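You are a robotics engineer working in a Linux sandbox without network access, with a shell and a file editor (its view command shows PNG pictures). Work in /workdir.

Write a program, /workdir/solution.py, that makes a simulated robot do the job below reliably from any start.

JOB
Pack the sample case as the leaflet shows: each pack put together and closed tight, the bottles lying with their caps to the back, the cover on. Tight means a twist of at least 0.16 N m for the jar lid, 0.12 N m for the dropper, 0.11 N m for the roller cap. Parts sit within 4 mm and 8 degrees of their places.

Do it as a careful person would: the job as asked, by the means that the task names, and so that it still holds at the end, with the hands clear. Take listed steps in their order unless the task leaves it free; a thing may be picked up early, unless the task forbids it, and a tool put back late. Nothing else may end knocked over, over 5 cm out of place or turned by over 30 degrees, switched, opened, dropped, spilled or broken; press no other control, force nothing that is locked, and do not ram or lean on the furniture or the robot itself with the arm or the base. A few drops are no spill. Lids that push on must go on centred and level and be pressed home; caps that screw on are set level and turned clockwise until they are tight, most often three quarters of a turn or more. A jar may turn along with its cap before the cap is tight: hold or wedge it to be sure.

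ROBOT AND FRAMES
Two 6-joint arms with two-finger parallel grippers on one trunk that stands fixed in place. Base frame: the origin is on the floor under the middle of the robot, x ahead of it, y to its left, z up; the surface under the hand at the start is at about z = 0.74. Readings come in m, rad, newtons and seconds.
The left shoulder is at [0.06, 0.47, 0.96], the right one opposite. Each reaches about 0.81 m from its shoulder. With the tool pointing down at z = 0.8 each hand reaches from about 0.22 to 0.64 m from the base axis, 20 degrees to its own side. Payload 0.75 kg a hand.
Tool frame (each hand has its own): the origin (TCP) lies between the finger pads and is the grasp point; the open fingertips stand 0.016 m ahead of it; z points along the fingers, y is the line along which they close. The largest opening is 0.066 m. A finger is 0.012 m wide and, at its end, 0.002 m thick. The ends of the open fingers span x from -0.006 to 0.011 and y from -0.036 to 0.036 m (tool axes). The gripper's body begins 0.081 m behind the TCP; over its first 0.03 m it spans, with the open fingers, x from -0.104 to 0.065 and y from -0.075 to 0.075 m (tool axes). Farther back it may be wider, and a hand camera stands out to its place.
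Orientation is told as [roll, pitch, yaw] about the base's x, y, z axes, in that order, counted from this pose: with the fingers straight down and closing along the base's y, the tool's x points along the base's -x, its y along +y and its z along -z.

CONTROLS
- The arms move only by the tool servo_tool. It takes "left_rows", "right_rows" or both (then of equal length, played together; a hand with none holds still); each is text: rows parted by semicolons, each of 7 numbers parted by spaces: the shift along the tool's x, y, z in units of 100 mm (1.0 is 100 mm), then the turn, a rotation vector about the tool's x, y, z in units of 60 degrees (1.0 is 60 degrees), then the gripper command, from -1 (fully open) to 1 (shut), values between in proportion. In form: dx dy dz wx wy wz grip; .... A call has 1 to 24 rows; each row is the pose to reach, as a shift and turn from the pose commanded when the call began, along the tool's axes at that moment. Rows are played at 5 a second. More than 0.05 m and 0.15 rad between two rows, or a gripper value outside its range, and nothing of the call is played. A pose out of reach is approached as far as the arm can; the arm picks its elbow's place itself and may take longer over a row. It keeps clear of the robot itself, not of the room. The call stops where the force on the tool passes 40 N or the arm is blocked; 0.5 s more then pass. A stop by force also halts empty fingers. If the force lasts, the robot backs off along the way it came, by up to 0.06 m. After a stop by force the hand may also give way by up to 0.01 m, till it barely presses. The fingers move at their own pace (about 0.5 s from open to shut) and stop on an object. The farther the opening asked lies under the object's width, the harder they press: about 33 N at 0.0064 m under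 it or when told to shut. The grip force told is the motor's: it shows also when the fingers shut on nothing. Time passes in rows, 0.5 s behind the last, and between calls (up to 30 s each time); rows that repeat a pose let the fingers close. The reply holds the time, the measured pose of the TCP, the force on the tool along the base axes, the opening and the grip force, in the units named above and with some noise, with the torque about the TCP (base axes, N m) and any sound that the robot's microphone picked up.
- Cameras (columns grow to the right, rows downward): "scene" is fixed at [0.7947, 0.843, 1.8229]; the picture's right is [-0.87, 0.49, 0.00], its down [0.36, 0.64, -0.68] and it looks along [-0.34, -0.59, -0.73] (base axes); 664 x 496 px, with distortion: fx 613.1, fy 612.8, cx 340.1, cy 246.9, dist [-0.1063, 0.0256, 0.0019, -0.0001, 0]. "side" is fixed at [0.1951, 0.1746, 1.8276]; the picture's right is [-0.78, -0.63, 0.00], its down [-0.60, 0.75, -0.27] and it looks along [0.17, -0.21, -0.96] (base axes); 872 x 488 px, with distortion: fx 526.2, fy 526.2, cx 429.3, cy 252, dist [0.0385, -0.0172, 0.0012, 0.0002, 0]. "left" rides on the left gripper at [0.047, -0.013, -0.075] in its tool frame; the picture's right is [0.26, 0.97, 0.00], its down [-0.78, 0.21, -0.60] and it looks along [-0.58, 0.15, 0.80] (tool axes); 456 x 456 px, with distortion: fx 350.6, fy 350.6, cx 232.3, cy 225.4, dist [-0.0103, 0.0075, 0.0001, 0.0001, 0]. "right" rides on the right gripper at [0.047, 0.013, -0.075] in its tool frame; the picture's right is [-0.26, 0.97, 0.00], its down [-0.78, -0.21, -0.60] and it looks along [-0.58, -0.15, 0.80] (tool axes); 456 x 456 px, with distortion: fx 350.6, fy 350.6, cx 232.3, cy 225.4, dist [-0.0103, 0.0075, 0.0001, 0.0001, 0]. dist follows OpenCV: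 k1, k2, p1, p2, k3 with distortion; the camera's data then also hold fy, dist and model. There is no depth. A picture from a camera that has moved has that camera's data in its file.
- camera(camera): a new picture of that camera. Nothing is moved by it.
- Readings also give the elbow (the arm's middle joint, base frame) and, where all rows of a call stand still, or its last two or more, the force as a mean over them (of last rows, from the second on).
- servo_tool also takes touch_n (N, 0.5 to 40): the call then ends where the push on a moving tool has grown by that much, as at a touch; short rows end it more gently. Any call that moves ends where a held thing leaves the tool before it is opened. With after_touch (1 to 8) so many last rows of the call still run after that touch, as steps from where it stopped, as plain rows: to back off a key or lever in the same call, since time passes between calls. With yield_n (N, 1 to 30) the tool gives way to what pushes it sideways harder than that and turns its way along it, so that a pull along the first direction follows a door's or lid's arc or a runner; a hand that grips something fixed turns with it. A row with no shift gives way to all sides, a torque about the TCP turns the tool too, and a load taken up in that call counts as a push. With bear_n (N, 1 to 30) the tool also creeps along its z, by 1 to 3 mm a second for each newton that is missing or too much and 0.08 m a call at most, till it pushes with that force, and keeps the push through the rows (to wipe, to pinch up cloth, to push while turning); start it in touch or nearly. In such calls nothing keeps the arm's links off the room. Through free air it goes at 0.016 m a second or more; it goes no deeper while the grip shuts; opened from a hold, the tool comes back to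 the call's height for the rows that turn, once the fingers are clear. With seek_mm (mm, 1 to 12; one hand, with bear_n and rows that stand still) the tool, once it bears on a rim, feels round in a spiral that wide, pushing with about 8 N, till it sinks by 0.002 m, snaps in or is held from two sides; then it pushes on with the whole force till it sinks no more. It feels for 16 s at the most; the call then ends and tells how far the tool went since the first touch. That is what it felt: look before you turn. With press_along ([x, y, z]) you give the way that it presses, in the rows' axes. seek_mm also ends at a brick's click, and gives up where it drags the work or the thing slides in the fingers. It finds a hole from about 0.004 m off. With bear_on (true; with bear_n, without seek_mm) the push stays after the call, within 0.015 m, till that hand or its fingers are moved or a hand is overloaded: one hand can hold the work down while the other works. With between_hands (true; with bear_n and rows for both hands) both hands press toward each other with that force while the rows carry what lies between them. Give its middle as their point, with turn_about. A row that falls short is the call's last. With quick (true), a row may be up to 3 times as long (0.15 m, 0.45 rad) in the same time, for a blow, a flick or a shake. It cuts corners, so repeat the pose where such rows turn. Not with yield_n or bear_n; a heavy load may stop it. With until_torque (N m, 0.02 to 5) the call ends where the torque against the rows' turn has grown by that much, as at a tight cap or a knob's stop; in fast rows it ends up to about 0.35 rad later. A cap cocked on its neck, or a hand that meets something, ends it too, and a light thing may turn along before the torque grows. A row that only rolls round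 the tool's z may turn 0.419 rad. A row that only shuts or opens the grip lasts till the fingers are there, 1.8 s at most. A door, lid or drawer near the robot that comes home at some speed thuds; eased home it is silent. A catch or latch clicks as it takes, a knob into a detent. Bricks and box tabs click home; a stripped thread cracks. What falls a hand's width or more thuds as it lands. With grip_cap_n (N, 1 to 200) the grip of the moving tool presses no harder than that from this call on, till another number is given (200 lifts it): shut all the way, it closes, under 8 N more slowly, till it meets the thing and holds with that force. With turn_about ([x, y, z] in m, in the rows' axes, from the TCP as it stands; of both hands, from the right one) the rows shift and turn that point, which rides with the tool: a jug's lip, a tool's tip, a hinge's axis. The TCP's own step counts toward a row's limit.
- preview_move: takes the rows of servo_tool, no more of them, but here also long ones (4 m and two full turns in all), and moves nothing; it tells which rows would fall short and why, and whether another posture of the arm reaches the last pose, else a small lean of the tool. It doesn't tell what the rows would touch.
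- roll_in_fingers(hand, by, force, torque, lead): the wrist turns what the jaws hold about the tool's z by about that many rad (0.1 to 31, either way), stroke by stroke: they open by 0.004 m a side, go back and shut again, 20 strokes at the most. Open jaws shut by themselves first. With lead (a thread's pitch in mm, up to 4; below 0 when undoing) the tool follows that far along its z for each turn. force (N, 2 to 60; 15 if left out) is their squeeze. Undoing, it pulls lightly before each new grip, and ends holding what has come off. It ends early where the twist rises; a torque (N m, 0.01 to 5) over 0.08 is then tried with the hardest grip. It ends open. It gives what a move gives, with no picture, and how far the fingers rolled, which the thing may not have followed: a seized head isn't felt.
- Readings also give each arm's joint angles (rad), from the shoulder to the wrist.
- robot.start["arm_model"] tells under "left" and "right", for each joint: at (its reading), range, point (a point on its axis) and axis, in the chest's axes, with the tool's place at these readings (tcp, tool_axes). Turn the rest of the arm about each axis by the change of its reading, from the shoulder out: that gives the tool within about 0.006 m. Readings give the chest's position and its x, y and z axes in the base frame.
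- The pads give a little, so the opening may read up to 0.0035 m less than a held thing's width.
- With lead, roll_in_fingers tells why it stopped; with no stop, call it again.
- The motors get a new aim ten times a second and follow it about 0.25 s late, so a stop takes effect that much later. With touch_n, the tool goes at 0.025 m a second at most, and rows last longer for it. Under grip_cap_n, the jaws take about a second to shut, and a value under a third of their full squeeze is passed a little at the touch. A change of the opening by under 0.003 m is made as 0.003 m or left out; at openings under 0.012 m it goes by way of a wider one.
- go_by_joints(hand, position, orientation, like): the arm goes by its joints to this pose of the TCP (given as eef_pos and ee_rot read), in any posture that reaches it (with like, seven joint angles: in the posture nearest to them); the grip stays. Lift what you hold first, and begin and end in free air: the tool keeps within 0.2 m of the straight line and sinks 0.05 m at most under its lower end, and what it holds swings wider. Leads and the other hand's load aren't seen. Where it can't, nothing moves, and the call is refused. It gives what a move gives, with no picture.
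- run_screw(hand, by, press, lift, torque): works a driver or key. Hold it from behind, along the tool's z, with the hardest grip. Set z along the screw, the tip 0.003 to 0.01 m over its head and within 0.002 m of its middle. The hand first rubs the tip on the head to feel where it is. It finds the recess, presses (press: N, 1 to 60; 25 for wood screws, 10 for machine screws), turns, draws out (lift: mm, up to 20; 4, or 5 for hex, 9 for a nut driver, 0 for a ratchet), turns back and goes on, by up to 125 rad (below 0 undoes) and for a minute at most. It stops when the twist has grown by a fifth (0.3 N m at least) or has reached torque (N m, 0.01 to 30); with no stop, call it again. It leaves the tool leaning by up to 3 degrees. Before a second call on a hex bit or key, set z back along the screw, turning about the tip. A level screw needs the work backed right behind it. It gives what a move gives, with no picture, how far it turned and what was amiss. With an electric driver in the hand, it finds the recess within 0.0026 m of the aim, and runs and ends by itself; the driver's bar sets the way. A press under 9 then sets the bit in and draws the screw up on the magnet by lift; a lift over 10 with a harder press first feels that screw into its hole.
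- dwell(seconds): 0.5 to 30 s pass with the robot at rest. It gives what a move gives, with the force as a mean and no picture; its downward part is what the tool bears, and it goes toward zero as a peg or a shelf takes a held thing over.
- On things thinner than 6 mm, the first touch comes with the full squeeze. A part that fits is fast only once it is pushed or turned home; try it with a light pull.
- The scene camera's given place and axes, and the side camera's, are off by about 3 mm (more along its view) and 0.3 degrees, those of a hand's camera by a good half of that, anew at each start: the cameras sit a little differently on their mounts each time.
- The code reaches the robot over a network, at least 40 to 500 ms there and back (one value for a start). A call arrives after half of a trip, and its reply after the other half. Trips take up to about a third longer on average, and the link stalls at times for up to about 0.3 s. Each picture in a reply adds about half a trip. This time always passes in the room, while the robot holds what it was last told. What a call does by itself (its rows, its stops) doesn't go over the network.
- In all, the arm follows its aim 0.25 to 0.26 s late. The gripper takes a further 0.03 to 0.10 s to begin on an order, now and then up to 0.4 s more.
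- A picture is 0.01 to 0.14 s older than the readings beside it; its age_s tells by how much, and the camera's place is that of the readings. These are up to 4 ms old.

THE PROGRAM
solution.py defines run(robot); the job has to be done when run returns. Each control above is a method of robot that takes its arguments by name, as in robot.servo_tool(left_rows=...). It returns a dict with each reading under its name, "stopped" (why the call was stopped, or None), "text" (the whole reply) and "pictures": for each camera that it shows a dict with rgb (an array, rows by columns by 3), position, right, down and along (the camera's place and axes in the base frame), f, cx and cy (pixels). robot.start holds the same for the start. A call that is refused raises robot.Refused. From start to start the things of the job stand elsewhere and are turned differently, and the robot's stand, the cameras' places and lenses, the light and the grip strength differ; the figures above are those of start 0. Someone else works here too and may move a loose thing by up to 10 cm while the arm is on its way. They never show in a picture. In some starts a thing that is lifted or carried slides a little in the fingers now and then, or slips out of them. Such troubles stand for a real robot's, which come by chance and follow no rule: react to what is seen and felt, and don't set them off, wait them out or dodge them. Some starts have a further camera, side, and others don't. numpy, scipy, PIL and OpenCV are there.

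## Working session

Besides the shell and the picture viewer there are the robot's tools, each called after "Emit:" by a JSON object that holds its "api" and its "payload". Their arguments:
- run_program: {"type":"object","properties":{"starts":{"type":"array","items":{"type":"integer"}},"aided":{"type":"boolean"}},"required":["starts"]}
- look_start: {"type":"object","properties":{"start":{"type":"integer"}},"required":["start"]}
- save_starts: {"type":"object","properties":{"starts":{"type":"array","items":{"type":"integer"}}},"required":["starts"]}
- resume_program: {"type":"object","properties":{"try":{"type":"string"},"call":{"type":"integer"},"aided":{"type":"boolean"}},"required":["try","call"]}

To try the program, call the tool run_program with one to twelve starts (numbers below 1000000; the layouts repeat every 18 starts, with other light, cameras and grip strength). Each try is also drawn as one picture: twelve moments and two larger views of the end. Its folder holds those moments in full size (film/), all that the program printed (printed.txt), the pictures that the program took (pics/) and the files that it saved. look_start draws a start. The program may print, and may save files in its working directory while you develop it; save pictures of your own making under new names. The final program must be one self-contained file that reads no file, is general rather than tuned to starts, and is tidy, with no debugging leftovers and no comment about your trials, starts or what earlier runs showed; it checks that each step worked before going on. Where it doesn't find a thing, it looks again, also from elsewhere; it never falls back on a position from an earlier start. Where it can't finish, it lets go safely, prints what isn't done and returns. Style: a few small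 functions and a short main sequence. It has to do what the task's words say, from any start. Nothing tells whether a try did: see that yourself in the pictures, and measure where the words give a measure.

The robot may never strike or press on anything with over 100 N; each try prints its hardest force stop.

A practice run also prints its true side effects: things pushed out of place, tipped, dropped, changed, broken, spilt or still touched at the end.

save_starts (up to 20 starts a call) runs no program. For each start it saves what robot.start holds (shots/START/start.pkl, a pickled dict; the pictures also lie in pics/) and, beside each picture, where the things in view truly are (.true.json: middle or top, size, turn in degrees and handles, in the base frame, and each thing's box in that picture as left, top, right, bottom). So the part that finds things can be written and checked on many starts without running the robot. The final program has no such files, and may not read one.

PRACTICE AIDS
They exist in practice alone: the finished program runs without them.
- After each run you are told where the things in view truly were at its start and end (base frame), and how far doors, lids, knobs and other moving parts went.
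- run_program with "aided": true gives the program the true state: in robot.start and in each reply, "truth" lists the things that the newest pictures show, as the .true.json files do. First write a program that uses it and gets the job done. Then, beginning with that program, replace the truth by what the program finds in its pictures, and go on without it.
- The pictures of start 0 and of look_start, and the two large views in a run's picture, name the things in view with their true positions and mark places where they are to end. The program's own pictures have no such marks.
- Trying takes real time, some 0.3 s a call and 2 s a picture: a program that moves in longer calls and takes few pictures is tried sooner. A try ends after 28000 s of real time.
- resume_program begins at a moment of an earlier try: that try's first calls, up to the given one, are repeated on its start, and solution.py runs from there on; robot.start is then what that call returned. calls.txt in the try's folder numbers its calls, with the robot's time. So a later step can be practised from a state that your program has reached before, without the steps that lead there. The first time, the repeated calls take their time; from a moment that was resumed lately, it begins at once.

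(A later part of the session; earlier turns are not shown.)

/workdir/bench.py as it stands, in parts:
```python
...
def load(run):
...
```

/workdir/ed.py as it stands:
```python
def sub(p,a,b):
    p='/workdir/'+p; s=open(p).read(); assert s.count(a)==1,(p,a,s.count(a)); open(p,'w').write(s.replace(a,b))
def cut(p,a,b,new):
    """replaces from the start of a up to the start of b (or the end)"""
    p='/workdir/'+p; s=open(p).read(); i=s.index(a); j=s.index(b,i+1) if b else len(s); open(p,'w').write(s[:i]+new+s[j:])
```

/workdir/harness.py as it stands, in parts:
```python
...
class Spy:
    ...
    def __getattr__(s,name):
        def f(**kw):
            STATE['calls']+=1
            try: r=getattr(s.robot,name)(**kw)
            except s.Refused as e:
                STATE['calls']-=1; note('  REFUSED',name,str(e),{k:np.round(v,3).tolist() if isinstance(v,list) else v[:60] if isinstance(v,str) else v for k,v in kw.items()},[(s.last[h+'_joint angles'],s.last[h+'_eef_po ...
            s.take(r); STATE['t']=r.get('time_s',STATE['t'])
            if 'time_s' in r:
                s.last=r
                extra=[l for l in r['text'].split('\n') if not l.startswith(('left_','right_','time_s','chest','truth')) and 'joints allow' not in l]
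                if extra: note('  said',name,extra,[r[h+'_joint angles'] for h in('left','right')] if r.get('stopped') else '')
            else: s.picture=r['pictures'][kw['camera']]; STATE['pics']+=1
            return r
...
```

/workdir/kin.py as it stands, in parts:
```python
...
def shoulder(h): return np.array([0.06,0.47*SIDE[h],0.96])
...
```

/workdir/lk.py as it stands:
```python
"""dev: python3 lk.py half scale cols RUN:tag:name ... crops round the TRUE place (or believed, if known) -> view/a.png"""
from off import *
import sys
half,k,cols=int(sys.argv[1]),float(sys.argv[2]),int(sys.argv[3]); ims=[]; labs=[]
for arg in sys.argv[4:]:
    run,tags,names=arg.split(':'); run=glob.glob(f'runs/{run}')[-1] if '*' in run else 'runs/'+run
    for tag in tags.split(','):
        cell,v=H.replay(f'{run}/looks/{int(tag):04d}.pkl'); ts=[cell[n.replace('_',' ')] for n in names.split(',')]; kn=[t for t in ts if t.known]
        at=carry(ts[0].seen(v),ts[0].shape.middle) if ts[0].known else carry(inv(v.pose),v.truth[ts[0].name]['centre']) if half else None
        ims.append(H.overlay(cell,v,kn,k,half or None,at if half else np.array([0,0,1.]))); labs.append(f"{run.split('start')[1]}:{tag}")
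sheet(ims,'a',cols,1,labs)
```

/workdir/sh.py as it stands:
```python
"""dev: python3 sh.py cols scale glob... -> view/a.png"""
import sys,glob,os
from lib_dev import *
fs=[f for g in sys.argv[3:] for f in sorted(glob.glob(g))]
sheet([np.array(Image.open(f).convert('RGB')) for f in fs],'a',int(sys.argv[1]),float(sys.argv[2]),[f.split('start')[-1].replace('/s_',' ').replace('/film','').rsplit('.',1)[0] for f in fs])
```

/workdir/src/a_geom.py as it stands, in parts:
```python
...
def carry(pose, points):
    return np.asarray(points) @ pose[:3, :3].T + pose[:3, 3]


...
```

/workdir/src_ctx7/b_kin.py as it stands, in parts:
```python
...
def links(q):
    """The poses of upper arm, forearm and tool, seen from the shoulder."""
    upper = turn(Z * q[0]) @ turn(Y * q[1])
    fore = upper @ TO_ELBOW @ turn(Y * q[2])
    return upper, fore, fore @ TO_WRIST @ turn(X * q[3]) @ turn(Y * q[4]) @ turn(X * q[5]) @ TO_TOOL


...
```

```bash
cd /workdir; grep -h "TROUBLE\|ends\|REFUSED\|CRASH\|stroke\|felt\|END" runs/041_start[01]/log.txt | cut -c1-330; grep -h "==" runs/041_start[01]/log.txt | cut -c1-100 | paste -sd' ' | fold -w 250
```

```text
[250 624s cpu164]   ends roller cap [[0.77, 0.03], [0.77, 0.11]] 
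[443 912s cpu175]   stroke 96 -0.876 0.13
[498 979s cpu177]   felt [0.04, 0.05, 0.05, 0.01, 0.04, 0.07, 0.05, 0.05, 0.03, 0.05, 0.05, 0.05, 0.09, 0.04, 0.07, 0.05, 0.08, 0.08, 0.06, 0.05, 0.06, 0.04, 0.03, 0.06, 0.05, 0.07, 0.04, 0.03, 0.09, 0.06, 0.08, 0.08, 0.01, 0.06, 0.05, 0.08, 0.02, 0.06, 0.02, 0.06] 52.8 50.4
[515 1009s cpu177]   felt [0.04, 0.12, 0.17, 0.26, 0.29, 0.29] 52.8 50.8
[607 1161s cpu183]   stroke 320 -1.493 0.06
[666 1238s cpu184]   felt [0.06, 0.07, 0.0, 0.04, -0.01, 0.04, 0.04, 0.01, 0.04, 0.03, 0.05, 0.02, 0.08, -0.02, 0.01, 0.02, 0.04, 0.03, -0.01, 0.01, 0.03, 0.01, 0.02, 0.05, 0.02, 0.03, 0.03, 0.06, 0.04, -0.02, 0.01, 0.05, 0.01, 0.04, 0.03, 0.02, 0.06, 0.06, 0.11, 0.19, 0.21] 21.3 31.1
[680 1265s cpu185]   felt [0.25, 0.4] 21.7 31.8
[863 1570s cpu194]   stroke 320 -0.699 -0.02
[918 1637s cpu194]   felt [0.07, 0.02, -0.01, 0.04, 0.02, 0.0, -0.0, 0.01, -0.01, 0.0, 0.04, 0.02, 0.03, 0.04, 0.06, 0.02, 0.06, 0.05, 0.03, 0.03, 0.01, 0.05, 0.02, 0.02, 0.04, 0.02, 0.05, 0.04, 0.05, 0.06, 0.02, 0.04, 0.02, 0.03, 0.07, 0.05, 0.06, 0.05, 0.05, 0.07] 18.9 18.5
[940 1674s cpu195]   felt [0.05, 0.05, 0.03, 0.01, 0.05, 0.12, 0.18, 0.23, 0.22, 0.28] 18.9 18.5
[1062 1892s cpu204] TROUBLE the right arm was stopped: stopped in row 3 (right hand): the arm was blocked (upper arm on something outside); the commanded pose is now the measured one
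[1269 2244s cpu231] END left: []
[250 609s cpu176]   ends roller cap [[0.46, 0.02], [0.62, 0.15]] 
[443 888s cpu186]   stroke 96 -1.2 0.14
[503 960s cpu188]   felt [0.05, 0.07, 0.08, 0.11, 0.06, 0.09, 0.07, 0.06, 0.07, 0.07, 0.1, 0.05, 0.07, 0.08, 0.03, 0.08, 0.06, 0.07, 0.02, 0.06, 0.07, 0.03, 0.06, 0.07, 0.1, 0.1, 0.06, 0.09, 0.08, 0.11, 0.11, 0.07, 0.06, 0.07, 0.04, 0.08, 0.07, 0.08, 0.1, 0.07, 0.09] 52.8 49.2
[504 961s cpu188] TROUBLE the right arm cannot reach there
[541 1014s cpu190]   stroke 96 -0.039 0.18
[561 1045s cpu192]   felt [0.17, 0.25, 0.23, 0.3, 0.3] 52.8 49.7
[669 1189s cpu197]   stroke 320 -1.113 -0.05
[725 1252s cpu198]   felt [0.03, 0.03, 0.0, 0.03, -0.01, 0.0, 0.02, 0.02, 0.0, 0.03, 0.01, 0.03, 0.01, 0.03, 0.02, 0.03, 0.05, 0.04, 0.02, 0.02, 0.06, 0.04, 0.03, 0.03, 0.03, 0.03, 0.02, 0.03, 0.06, 0.04, 0.07, 0.05, 0.02, 0.07, 0.05, 0.05, 0.04, 0.06, 0.05, 0.05] 21.6 31.2
[746 1282s cpu198]   felt [0.04, 0.03, 0.06, 0.05, 0.12, 0.18, 0.19, 0.18, 0.31] 21.6 31.7
[922 1535s cpu207]   stroke 328 -1.156 -0.04
[978 1599s cpu208]   felt [0.03, 0.0, 0.03, 0.01, 0.02, 0.04, 0.04, 0.03, 0.02, 0.02, 0.03, 0.04, 0.03, 0.01, 0.04, 0.04, 0.03, -0.03, 0.03, 0.01, 0.05, 0.02, 0.01, 0.02, 0.05, 0.02, 0.02, 0.04, -0.0, 0.03, 0.01, 0.02, 0.01, 0.03, -0.01, -0.01, 0.03, 0.02, 0.01, 0.04] 19.0 18.5
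[1001 1632s cpu208]   felt [0.01, 0.03, 0.03, 0.01, 0.08, 0.09, 0.19, 0.19, 0.19, 0.17] 19.0 18.5
[1090 1762s cpu213] TROUBLE the roller bottle did not go into its seat
[1145 1817s cpu214] TROUBLE the roller bottle did not go into its seat
[1148 1821s cpu215] TROUBLE found no place for the roller bottle
[1443 2269s cpu260] END left: []
[112 216s cpu23] == surveyed [250 624s cpu164] == put_in_jar [299 701s cpu167] == put_in_cup [353 784s cpu170] == put_in_liner [394 840s cpu172] == put_in_lid [432 889s cpu175] == screw_tight_lid [517 1012s cpu177] == put_in_jar [539 1046s cpu179] ==
 put_in_dropper [595 1132s cpu181] == screw_tight_dropper [682 1267s cpu185] == put_in_dropper_bottle [732 1361s cpu187] == put_in_insert [797 1467s cpu190] == press_home_insert [812 1489s cpu190] == put_in_roller_cap [850 1539s cpu191] == screw_tigh
t_roller_cap [942 1677s cpu195] == put_in_roller_bottle [983 1754s cpu198] == put_in_perfume_cap [1026 1833s cpu201] == press_home_perfume_cap [1043 1853s cpu201] == put_in_perfume_bottle [1064 1894s cpu204] == put_in_perfume_bottle [1144 2024s cpu20
8] == put_in_compact [1212 2138s cpu211] == put_in_cover [113 208s cpu23] == surveyed [250 609s cpu176] == put_in_jar [300 680s cpu178] == put_in_cup [343 736s cpu181] == put_in_liner [386 801s cpu183] == put_in_lid [432 868s cpu186] == screw_tight_l
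id [507 964s cpu188] == put_in_jar [532 1001s cpu190] == screw_tight_lid [563 1048s cpu192] == put_in_jar [596 1091s cpu193] == put_in_dropper [658 1166s cpu195] == screw_tight_dropper [748 1284s cpu198] == put_in_dropper_bottle [812 1380s cpu202] ==
 put_in_insert [857 1441s cpu203] == press_home_insert [871 1459s cpu204] == put_in_roller_cap [910 1507s cpu205] == screw_tight_roller_cap [1003 1634s cpu208] == put_in_roller_bottle [1093 1765s cpu213] == put_in_roller_bottle [1148 1821s cpu214] ==
 put_in_roller_bottle [1151 1825s cpu215] == put_in_roller_bottle [1169 1843s cpu216] == put_in_perfume_cap [1240 1961s cpu222] == press_home_perfume_cap [1256 1978s cpu222] == put_in_perfume_bottle [1326 2081s cpu226] == put_in_compact [1368 2142s c
pu228] == put_in_cover
```

```bash
cd /workdir; cat > seg.sh <<'EOF'
#!/bin/bash
# seg.sh RUN from to
awk -F'[][ ]' -v a=$2 -v b=$3 '$2>=a && $2<=b' runs/$1/log.txt | sed 's/ cpu[0-9]*\]/]/' | cut -c1-${4:-220}
EOF
chmod +x seg.sh; for s in 0 1 2; do echo S$s; grep -h "==\|lowered" runs/041_start$s/log.txt | sed 's/.*== /\n/; s/.*lowered .*\] / /' | tr -d '\n' | sed 's/put_in_/\n/g' | cut -c1-150 | paste -sd'|'; done; ./seg.sh 041_start0 1043 1144 | grep -v adjust; grep -n "^10[56][0-9] " runs/041_start0/calls.txt | cut -c1-150 | tail -9
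```

```text
S0
surveyed|jar 2.862|cup 13.149 6.568|liner 5.526|lid 2.028screw_tight_lid|jar 2.716|dropper 3.692screw_tight_dropper|dropper_bottle 11.441 8.983|insert 1.649 0.725press_home_insert 3.485|roller_cap 0.78screw_tight_roller_cap|roller_bottle 4.863|perfume_cap 0.082press_home_perfume_cap 2.499|perfume_bottle|perfume_bottle 2.331 12.089 12.106 4.659|compact 3.408 4.558|cover 28.389 4.59
S1
surveyed|jar 2.155|cup 6.834|liner 6.718|lid 3.549screw_tight_lid|jar -0.155screw_tight_lid|jar 14.29 15.926 2.161|dropper 13.105 5.19 4.954screw_tight_dropper|dropper_bottle 9.723 9.073 9.466 8.547|insert 3.875press_home_insert 5.132|roller_cap 1.639screw_tight_roller_cap|roller_bottle 8.962 12.377 9.479 10.808 9.282 10.984 9.291 10.318 9.128 14.426 9.735|roller_bottle 9.857 11.509 10.091 10.855 11.172 12.726 11.467 12.164 15.525 11.636 11.22|roller_bottle|roller_bottle 5.665|perfume_cap 3.935 1.34press_home_perfume_cap 3.62|perfume_bottle 3.068 5.368|compact 2.596|cover 44.07 24.61 21.333 18.792 17.286 3.261
S2
surveyed|jar 1.954|cup 5.046|liner 3.92|lid 14.489 13.55 4.19 3.621screw_tight_lid|jar 4.053|dropper 3.827 5.521 5.593 5.638 5.589 5.774 5.816 5.827 6.003 5.9 5.788 5.307|dropper|dropper|dropper|dropper|dropper|dropper
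[1043 1853s] == put_in_perfume_bottle
[1054 1874s] relocate perfume bottle 0.3 None
[1054 1874s] relocate perfume bottle 1.627 [0.42, -0.31, 0.76]
[1054 1874s] grasp perfume bottle right 1.577 [-0.07, 0.51, 0.65, 2.43, 0.69, 0.31]
[1060 1889s]   said servo_tool ["right hand out of reach, approached as far as the arm can: row 2 (row 2: the arm can't take that pose from this posture; short by 0.012 m and 0.052 rad)"] 
[1061 1890s]   said servo_tool ["right hand out of reach, approached as far as the arm can: row 1 (row 1: the arm can't take that pose from this posture; short by 0.023 m and 0.105 rad)"] 
[1062 1892s]   said servo_tool ['the right upper arm leant on something, up to 50 N', 'hardest press of base, trunk or arm so far: 49 N', 'stops so far: 1', 'stopped in row 3 (right hand): the arm was blocked (upper arm 
[1062 1892s] TROUBLE the right arm was stopped: stopped in row 3 (right hand): the arm was blocked (upper arm on something outside); the commanded pose is now the measured one
[1063 1893s]   said go_by_joints ['the right upper arm leant on something, up to 38 N', 'hardest press of base, trunk or arm so far: 49 N', 'stops so far: 1'] 
[1064 1894s]   said go_by_joints ['the right upper arm leant on something, up to 13 N', 'hardest press of base, trunk or arm so far: 49 N', 'stops so far: 1'] 
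[1064 1894s] == put_in_perfume_bottle
[1065 1900s]   said servo_tool ['the right upper arm leant on something, up to 18 N', 'hardest press of base, trunk or arm so far: 49 N', 'stops so far: 1'] 
[1066 1901s]   said servo_tool ['hardest press of base, trunk or arm so far: 49 N', 'stops so far: 1'] 
[1067 1902s]   said dwell ['hardest press of base, trunk or arm so far: 49 N', 'stops so far: 1'] 
[1069 1906s]   said servo_tool ['hardest press of base, trunk or arm so far: 49 N', 'stops so far: 1'] 
[1070 1907s]   said dwell ['hardest press of base, trunk or arm so far: 49 N', 'stops so far: 1'] 
[1072 1913s]   said servo_tool ['hardest press of base, trunk or arm so far: 49 N', 'stops so far: 1'] 
[1073 1916s]   said servo_tool ['hardest press of base, trunk or arm so far: 49 N', 'stops so far: 1'] 
[1074 1917s]   said dwell ['hardest press of base, trunk or arm so far: 49 N', 'stops so far: 1'] 
[1075 1917s] relocate perfume bottle 0.3 None
[1075 1917s] relocate perfume bottle 1.627 [0.51, -0.39, 0.76]
[1075 1917s] grasp perfume bottle right 1.577 [-0.07, 0.51, 0.65, 2.43, 0.69, 0.31]
[1076 1921s]   said servo_tool ['hardest press of base, trunk or arm so far: 49 N', 'stops so far: 1'] 
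[1077 1923s]   said servo_tool ['hardest press of base, trunk or arm so far: 49 N', 'stops so far: 1'] 
[1078 1928s]   said servo_tool ['hardest press of base, trunk or arm so far: 49 N', 'stops so far: 1'] 
[1079 1932s]   said servo_tool ['hardest press of base, trunk or arm so far: 49 N', 'stops so far: 1'] 
[1080 1934s]   said servo_tool ['hardest press of base, trunk or arm so far: 49 N', 'stops so far: 1'] 
[1081 1935s]   said dwell ['hardest press of base, trunk or arm so far: 49 N', 'stops so far: 1'] 
[1082 1935s]     true? perfume bottle d=[9.4, -1.9, -0.0] tilt 0/0
[1083 1937s]   said servo_tool ['hardest press of base, trunk or arm so far: 49 N', 'stops so far: 1'] 
[1084 1938s]   said servo_tool ['hardest press of base, trunk or arm so far: 49 N', 'stops so far: 1'] 
[1085 1939s]   said servo_tool ['hardest press of base, trunk or arm so far: 49 N', 'stops so far: 1'] 
[1086 1941s]   said servo_tool ['hardest press of base, trunk or arm so far: 49 N', 'stops so far: 1'] 
[1086 1941s]   closed on perfume bottle 39.2 [-0.51, -0.89, 0.13]
[1087 1942s]   said servo_tool ['hardest press of base, trunk or arm so far: 49 N', 'stops so far: 1'] 
[1088 1944s]   said dwell ['hardest press of base, trunk or arm so far: 49 N', 'stops so far: 1'] 
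[1090 1946s]   said servo_tool ['hardest press of base, trunk or arm so far: 49 N', 'stops so far: 1'] 
[1091 1951s]   said servo_tool ['hardest press of base, trunk or arm so far: 49 N', 'stops so far: 1'] 
[1092 1953s]   said servo_tool ['hardest press of base, trunk or arm so far: 49 N', 'stops so far: 1'] 
[1093 1955s]   said servo_tool ['hardest press of base, trunk or arm so far: 49 N', 'stops so far: 1'] 
[1094 1956s]   said dwell ['hardest press of base, trunk or arm so far: 49 N', 'stops so far: 1'] 
[1096 1958s]   said servo_tool ['hardest press of base, trunk or arm so far: 49 N', 'stops so far: 1'] 
[1097 1959s]   said servo_tool ['hardest press of base, trunk or arm so far: 49 N', 'stops so far: 1'] 
[1098 1960s]   said servo_tool ['hardest press of base, trunk or arm so far: 49 N', 'stops so far: 1'] 
[1099 1961s]   said servo_tool ['hardest press of base, trunk or arm so far: 49 N', 'stops so far: 1'] 
[1100 1962s]   said servo_tool ['hardest press of base, trunk or arm so far: 49 N', 'stops so far: 1'] 
[1101 1963s]   said servo_tool ['hardest press of base, trunk or arm so far: 49 N', 'stops so far: 1'] 
[1101 1963s]     lowered [1.62, 1.85, -2.33] 2.331
[1102 1964s]   said servo_tool ['hardest press of base, trunk or arm so far: 49 N', 'stops so far: 1'] 
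[1103 1965s]   said servo_tool ['hardest press of base, trunk or arm so far: 49 N', 'stops so far: 1'] 
[1104 1967s]   said servo_tool ['hardest press of base, trunk or arm so far: 49 N', 'stops so far: 1'] 
[1104 1967s] grasp perfume bottle right 1.675 [-0.02, 0.53, 0.22, 0.7, 0.87, 1.24]
[1105 1968s]   said servo_tool ['hardest press of base, trunk or arm so far: 49 N', 'stops so far: 1'] 
[1106 1972s]   said servo_tool ['hardest press of base, trunk or arm so far: 49 N', 'stops so far: 1'] 
[1107 1973s]   said dwell ['hardest press of base, trunk or arm so far: 49 N', 'stops so far: 1'] 
[1108 1973s]     true? perfume bottle d=[8.2, -2.7, -0.2] tilt 90/90 yaw 82/-9
[1109 1975s]   said servo_tool ['hardest press of base, trunk or arm so far: 49 N', 'stops so far: 1'] 
[1110 1976s]   said servo_tool ['hardest press of base, trunk or arm so far: 49 N', 'stops so far: 1'] 
[1111 1977s]   said servo_tool ['hardest press of base, trunk or arm so far: 49 N', 'stops so far: 1'] 
[1112 1979s]   said servo_tool ['hardest press of base, trunk or arm so far: 49 N', 'stops so far: 1'] 
[1112 1979s]   closed on perfume bottle 38.8 [-0.75, -0.71, 0.36]
[1113 1980s]   said servo_tool ['hardest press of base, trunk or arm so far: 49 N', 'stops so far: 1'] 
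[1114 1981s]   said dwell ['hardest press of base, trunk or arm so far: 49 N', 'stops so far: 1'] 
[1116 1984s]   said servo_tool ['hardest press of base, trunk or arm so far: 49 N', 'stops so far: 1'] 
[1117 1989s]   said servo_tool ['hardest press of base, trunk or arm so far: 49 N', 'stops so far: 1'] 
[1118 1995s]   said servo_tool ['hardest press of base, trunk or arm so far: 49 N', 'stops so far: 1'] 
[1119 1997s]   said servo_tool ['hardest press of base, trunk or arm so far: 49 N', 'stops so far: 1'] 
[1120 1998s]   said dwell ['hardest press of base, trunk or arm so far: 49 N', 'stops so far: 1'] 
[1122 2000s]   said servo_tool ['hardest press of base, trunk or arm so far: 49 N', 'stops so far: 1'] 
[1123 2001s]   said dwell ['hardest press of base, trunk or arm so far: 49 N', 'stops so far: 1'] 
[1124 2001s]     true? perfume bottle d=[6.1, -2.7, -0.6] tilt 88/87 yaw 2/-89 case d=[5.6, -2.7, 0.0] tilt 0/0
[1125 2003s]   said servo_tool ['hardest press of base, trunk or arm so far: 49 N', 'stops so far: 1'] 
[1126 2004s]   said servo_tool ['hardest press of base, trunk or arm so far: 49 N', 'stops so far: 1'] 
[1127 2005s]   said servo_tool ['hardest press of base, trunk or arm so far: 49 N', 'stops so far: 1'] 
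[1128 2007s]   said servo_tool ['hardest press of base, trunk or arm so far: 49 N', 'stops so far: 1'] 
[1129 2008s]   said servo_tool ['hardest press of base, trunk or arm so far: 49 N', 'stops so far: 1'] 
[1129 2008s]     lowered [-2.65, -2.1, -5.29] 12.089
[1130 2009s]   said servo_tool ['hardest press of base, trunk or arm so far: 49 N', 'stops so far: 1'] 
[1131 2010s]   said servo_tool ['hardest press of base, trunk or arm so far: 49 N', 'stops so far: 1'] 
[1132 2011s]   said servo_tool ['hardest press of base, trunk or arm so far: 49 N', 'stops so far: 1'] 
[1133 2012s]   said servo_tool ['hardest press of base, trunk or arm so far: 49 N', 'stops so far: 1'] 
[1133 2012s]     lowered [-1.96, -3.66, -4.56] 12.106
[1134 2014s]   said servo_tool ['hardest press of base, trunk or arm so far: 49 N', 'stops so far: 1'] 
[1135 2014s]   said servo_tool ['hardest press of base, trunk or arm so far: 49 N', 'stops so far: 1'] 
[1136 2016s]   said servo_tool ['hardest press of base, trunk or arm so far: 49 N', 'stops so far: 1'] 
[1137 2017s]   said servo_tool ['hardest press of base, trunk or arm so far: 49 N', 'stops so far: 1'] 
[1138 2018s]   said servo_tool ['hardest press of base, trunk or arm so far: 49 N', 'stops so far: 1'] 
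[1139 2019s]   said servo_tool ['hardest press of base, trunk or arm so far: 49 N', 'stops so far: 1'] 
[1139 2019s]     lowered [-0.4, -0.1, -4.66] 4.659
[1140 2020s]   said servo_tool ['hardest press of base, trunk or arm so far: 49 N', 'stops so far: 1'] 
[1141 2022s]   said servo_tool ['hardest press of base, trunk or arm so far: 49 N', 'stops so far: 1'] 
[1142 2023s]   said servo_tool ['hardest press of base, trunk or arm so far: 49 N', 'stops so far: 1'] 
[1143 2024s]   said dwell ['hardest press of base, trunk or arm so far: 49 N', 'stops so far: 1'] 
[1144 2024s]     true? perfume bottle d=[6.2, -1.7, -0.1] tilt 90/90 yaw 0/-90
[1144 2024s] == put_in_compact
1061:1061 1890.0 s servo_tool
1062:1062 1892.4 s servo_tool
1063:1063 1893.4 s go_by_joints
1064:1064 1894.4 s go_by_joints
1065:1065 1900.1 s servo_tool
1066:1066 1901.2 s servo_tool
1067:1067 1902.5 s dwell
1068:1068 1902.8 s camera
1069:1069 1905.8 s servo_tool
```

```bash
cd /workdir; ./seg.sh 041_start1 1003 1169; python3 sh.py 4 0.8 'runs/041_start1/s_1[01]*roller b*' 'runs/041_start0/s_*roller b*'
```

```text
[1003 1634s] == put_in_roller_bottle
[1003 1634s] meeting 45 1.818 [-1.06, 0.74, 0.04, 2.63, 1.22, 0.99] [1.03, 0.64, -0.86, -0.59, 1.48, -1.67]
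[1012 1662s]   adjust ('roller bottle', [-3.5, -0.4, -0.1, 0.5, 8.6, -0.1], 0.21) [109, 28, 76]
[1012 1662s]   adjust ('roller bottle', [-2.7, -0.0, 5.3, 1.3, 6.8, -0.1], 0.18) [93, 21, 77]
[1016 1671s]   adjust ('roller bottle', [4.4, -1.7, 0.6, -0.7, -0.5, 0.6], 0.44) [46, 0, 43]
[1020 1676s]   closed on roller bottle 18.7 [-0.65, -0.17, 1.98]
[1024 1680s]   adjust ('roller bottle', [2.0, -0.5, -1.2, 0.2, -6.1, -1.0], 0.16) [58, 0, 51]
[1024 1680s]   adjust ('roller bottle', [2.2, -0.4, -1.8, 0.3, -7.4, -1.3], 0.16) [56, 0, 53]
[1034 1705s]   adjust ('roller bottle', [-0.4, 0.0, -1.0, 0.1, -3.5, -0.2], 0.33) [81, 0, 55]
[1034 1705s]   adjust ('roller bottle', [-0.4, 0.0, -1.0, 0.1, -3.7, -0.2], 0.35) [82, 0, 55]
[1034 1705s]   adjust ('case', [-2.0, -0.3, 0.0, 0.0, -0.0, -0.6], 0.46) [108, 26, 0, 0, 123, 23, 37]
[1040 1711s]   adjust ('roller bottle', [0.3, 0.1, -0.6, 0.0, -0.2, -0.0], 0.32) [85, 0, 51]
[1040 1711s]   adjust ('roller bottle', [0.3, 0.1, -0.7, 0.0, -0.2, 0.0], 0.31) [85, 0, 51]
[1040 1711s]   adjust ('roller bottle', [-0.1, 0.0, 0.2, 0.0, 0.1, -0.1], 0.33) ('case', [0.3, -1.5, 0.9, 0.0, -0.0, 0.3], 0.52) [79, 0, 55, 85, 0, 50, 108, 27, 0, 0, 117, 13, 36, 92, 29, 0, 0, 55, 16, 61]
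[1040 1711s]     true? roller bottle d=[0.0, -5.3, 3.9] tilt 90/90 yaw 1/-89 case d=[-4.0, -3.8, 1.0] tilt 0/0
[1045 1716s]     lowered [-4.16, -0.43, -5.46] 8.962
[1047 1718s]     lowered [-1.85, -2.57, -4.4] 12.377
[1052 1724s]     lowered [-1.57, 0.06, -5.98] 9.479
[1058 1730s]     lowered [-2.19, -0.36, -4.57] 10.808
[1065 1736s]     lowered [-0.12, -2.26, -5.83] 9.282
[1068 1740s]     lowered [-1.21, -0.11, -4.84] 10.984
[1073 1745s]     lowered [-0.64, -0.59, -5.79] 9.291
[1076 1748s]     lowered [0.18, -0.01, -4.17] 10.318
[1081 1753s]     lowered [-0.05, 0.51, -5.8] 9.128
[1085 1757s]     lowered [-2.15, -1.57, -5.33] 14.426
[1090 1762s]     lowered [-0.97, 0.88, -6.24] 9.735
[1090 1762s] TROUBLE the roller bottle did not go into its seat
[1093 1765s] == put_in_roller_bottle
[1096 1768s]   adjust ('roller bottle', [0.0, -0.0, -0.2, -0.4, -3.2, 0.9], 0.31) [85, 0, 56]
[1096 1768s]   adjust ('roller bottle', [-0.0, -0.0, -0.1, -0.3, -3.4, 0.8], 0.31) [84, 0, 57]
[1096 1768s]   adjust ('case', [-0.8, 0.9, 0.0, 0.0, -0.0, -0.2], 0.51) [94, 3, 0, 0, 125, 17, 40]
[1099 1770s]   adjust ('roller bottle', [0.9, -0.1, -1.6, -0.2, 2.0, 0.2], 0.23) [87, 7, 55]
[1099 1770s]   adjust ('roller bottle', [1.1, -0.1, -2.1, -0.2, 2.0, 0.4], 0.23) [91, 15, 54]
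[1099 1770s]   adjust ('roller bottle', [-0.1, 0.1, 0.3, 0.0, 0.0, 0.0], 0.27) ('case', [-0.1, -1.1, 1.0, 0.0, -0.0, 0.1], 0.5) [87, 0, 54, 88, 0, 54, 96, 24, 0, 0, 123, 14, 39, 93, 25, 0, 0, 66, 30, 62]
[1099 1770s]     true? roller bottle d=[-0.6, -6.1, 5.3] tilt 88/89 yaw -1/-88 case d=[-3.9, -4.0, 1.0] tilt 0/0
[1103 1775s]     lowered [-2.78, 0.78, -6.36] 9.857
[1106 1778s]     lowered [-1.41, -0.02, -5.08] 11.509
[1111 1784s]     lowered [-2.44, -0.91, -6.59] 10.091
[1117 1790s]     lowered [-1.89, -1.95, -7.58] 10.855
[1121 1793s]     lowered [-2.64, -0.28, -4.24] 11.172
[1124 1797s]     lowered [-1.26, -0.56, -5.73] 12.726
[1128 1801s]     lowered [-0.9, 0.17, -4.47] 11.467
[1132 1805s]     lowered [-0.72, -1.09, -5.16] 12.164
[1134 1807s]     lowered [-3.18, -0.5, -5.03] 15.525
[1139 1812s]     lowered [-2.84, 0.49, -4.64] 11.636
[1145 1817s]     lowered [0.73, -1.6, -4.22] 11.22
[1145 1817s] TROUBLE the roller bottle did not go into its seat
[1148 1821s] == put_in_roller_bottle
[1148 1821s] TROUBLE found no place for the roller bottle
[1151 1825s] == put_in_roller_bottle
[1154 1828s]   adjust ('roller bottle', [-2.1, 0.2, 0.9, -0.0, -2.6, 0.5], 0.24) [91, 0, 36]
[1154 1828s]   adjust ('roller bottle', [-4.7, -0.3, 2.7, -0.3, -3.1, 0.1], 0.3) [89, 0, 41]
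[1154 1828s]   adjust ('case', [-0.7, 1.0, 0.0, 0.0, -0.0, -0.3], 0.5) [94, 3, 0, 0, 119, 19, 40]
[1157 1831s]   adjust ('roller bottle', [-2.5, -0.2, 1.7, -0.0, -0.3, -0.2], 0.26) [89, 0, 55]
[1157 1831s]   adjust ('roller bottle', [-2.6, -0.4, 2.0, 0.1, -0.9, -0.6], 0.27) [88, 0, 55]
[1157 1831s]   adjust ('roller bottle', [-0.1, -0.2, 0.2, 0.1, -0.6, -0.3], 0.3) ('case', [-0.0, 0.5, 0.1, 0.0, -0.0, 0.0], 0.44) [85, 0, 68, 115, 5, 0, 0, 72, 28, 61]
[1157 1831s]     true? roller bottle d=[-3.1, -2.9, 1.8] tilt 91/91 yaw 1/-91 case d=[-3.6, -2.5, 0.1] tilt 0/0
[1164 1838s]     lowered [-0.27, -3.2, -5.67] 5.665
[1169 1843s]   adjust ('roller bottle', [-1.0, -2.0, 1.0, 0.0, -0.0, 0.0], 0.32) [57, 0, 52]
[1169 1843s]     true? roller bottle d=[-2.5, -0.6, -0.0] tilt 90/90 yaw 0/-88
[1169 1843s] == put_in_perfume_cap
```

```bash
cd /workdir; cat > /tmp/p.py <<'EOF'
from ed import *
sub('harness.py',"'chest','truth'))","'chest','truth','hardest press','stops so far','hardest force'))")
EOF
PYTHONPATH=. python3 /tmp/p.py; grep "^\[1062" runs/041_start0/log.txt | head -1 | cut -c200-; sed -n 1054,1066p runs/041_start0/calls.txt; ls runs/041_start0 | grep -v "^s_\|^cp"; ls runs/041_start0/film
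```

```text
 arm was blocked (upper arm on something outside); the commanded pose is now the measured one'] [[0.216, -0.438, 0.0, 2.032, -0.003, 1.553, 0.215], [0.414, -1.148, 0.0, 2.147, -0.511, 0.569, 0.859]]
1054 1874.1 s camera
1055 1878.0 s servo_tool
1056 1880.5 s servo_tool
1057 1883.0 s servo_tool
1058 1885.9 s servo_tool
1059 1887.7 s servo_tool
1060 1889.0 s servo_tool
1061 1890.0 s servo_tool
1062 1892.4 s servo_tool
1063 1893.4 s go_by_joints
1064 1894.4 s go_by_joints
1065 1900.1 s servo_tool
1066 1901.2 s servo_tool
calls.txt
film
film.png
log.txt
looks
pics
printed.txt
solution.py
00_0s.png
01_51s.png
02_108s.png
03_204s.png
04_333s.png
05_532s.png
06_770s.png
07_948s.png
08_1171s.png
09_1523s.png
10_1878s.png
11_2244s.png
```

```bash
cd /workdir; cat > /tmp/t.py <<'EOF'
from off import *
import pickle,glob
cell,arm,p,truth=pickle.load(open('runs/041_start0/looks/1054.pkl','rb'))
print([ (a.name,a.q.round(2)) for a in cell.arms], arm.name)
a=cell.right
for q in (a.q, np.array([0.414,-1.148,2.147-np.pi/2,-.511,.569,.859]), np.array([-0.07,0.51,0.65,2.43,0.69,0.31])):
    u,f,t=(a.shoulder@l for l in links(q)); print(q.round(2),'elbow',f[:3,3].round(3),'wrist',carry(f,X*.3).round(3),'tool',t[:3,3].round(3))
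print(a.home)
EOF
PYTHONPATH=. python3 /tmp/t.py; cat off.py | head -30; python3 sh.py 2 1 runs/041_start0/film/10_1878s.png runs/041_start0/film/04_333s.png start0/pics/000_side.png
```

```text
import harness as H,pickle,time
from lib_dev import *
globals().update({k:v for k,v in H.sol.__dict__.items() if not k.startswith('__')})
def cp(path):
    cell,_=pickle.load(open('/workdir/runs/'+path,'rb'))
    for t in cell.things.values(): t.shape=SHAPES[t.name]
    return cell
def why(cell,a,T,opening,but=()):
    q=a.posture(T)
    if q is None: return 'no posture',posture(inv(a.shoulder)@T)
    b=a.balls(q,opening); out=[]
    for shape,m,back in cell.obstacles(a,but):
        d=shape.distance(carry(back,b[:,:3]))-b[:,3]
        if d.min()<.012: out.append((H.KEY[id(shape)],round(d.min()*1000,1),int(d.argmin())))
    return q.round(2),round(ease(q),2),outTraceback (most recent call last):
  File "/tmp/t.py", line 1, in <module>
    from off import *
  File "/workdir/off.py", line 1, in <module>
    import harness as H,pickle,time
  File "/workdir/harness.py", line 5, in <module>
    import numpy as np,cv2
ModuleNotFoundError: No module named 'cv2'
```

View /workdir/view/a.png

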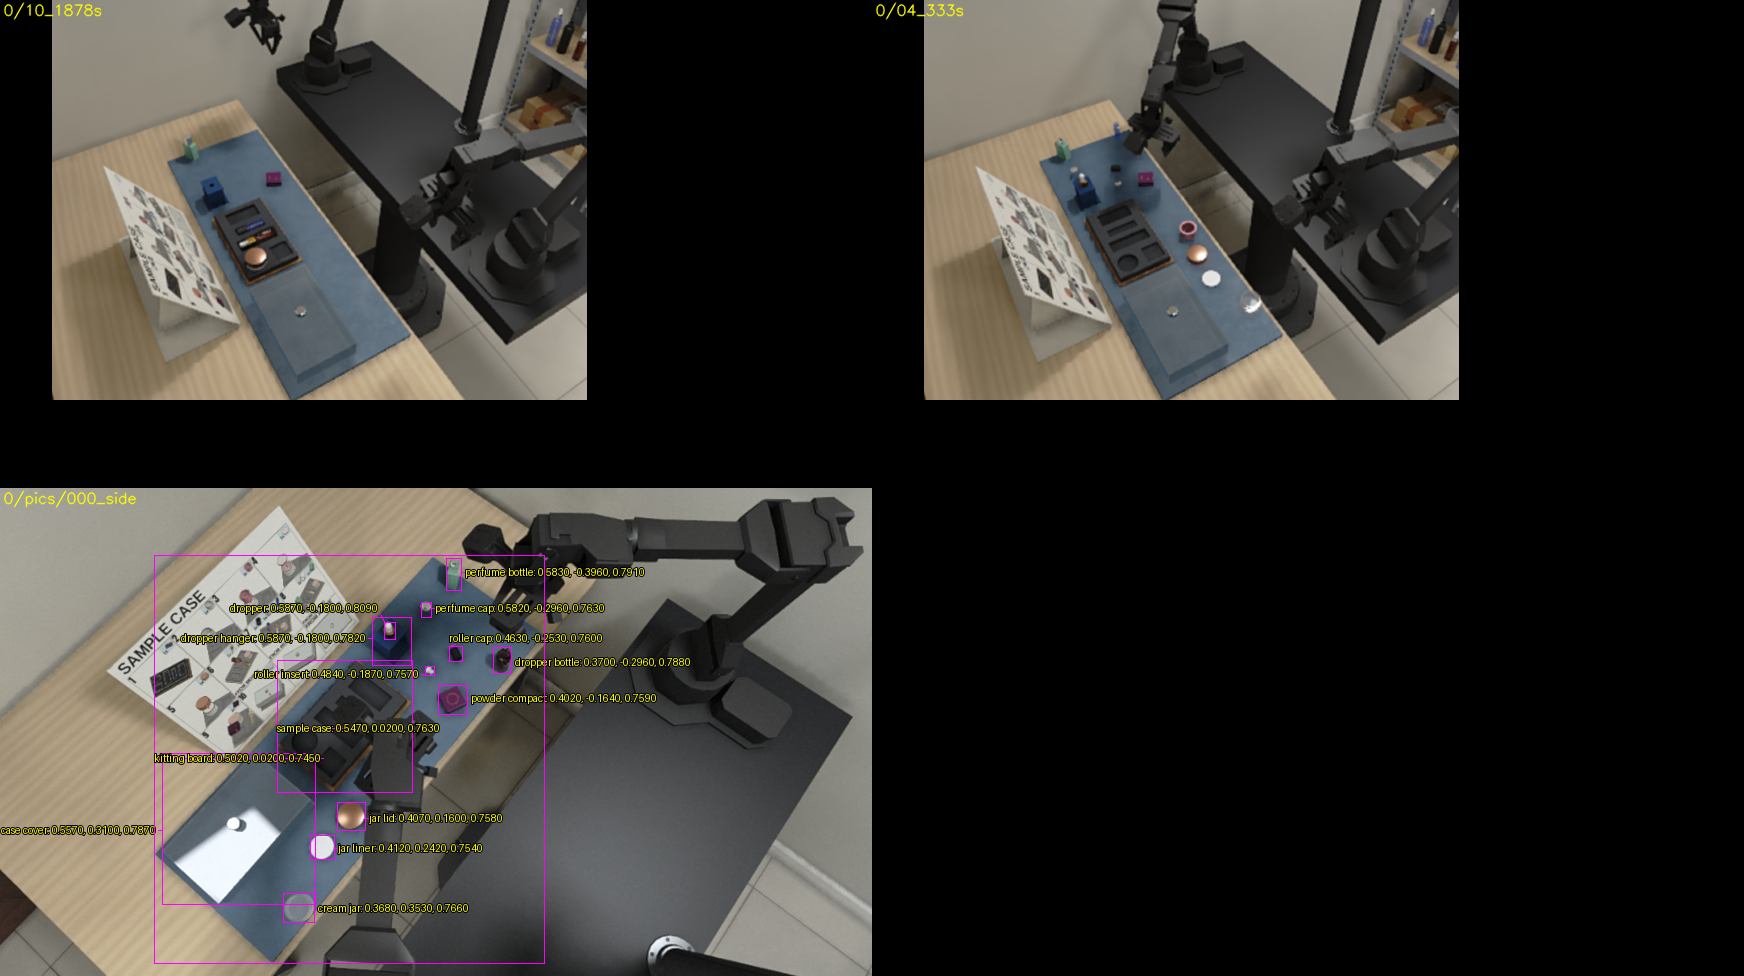

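```bash
cd /workdir; python3 lk.py 0 1.3 3 041_start1:1012,1016,1024,1034,1040,1157:roller_bottle,roller_cap
```

```text
(no output)
```

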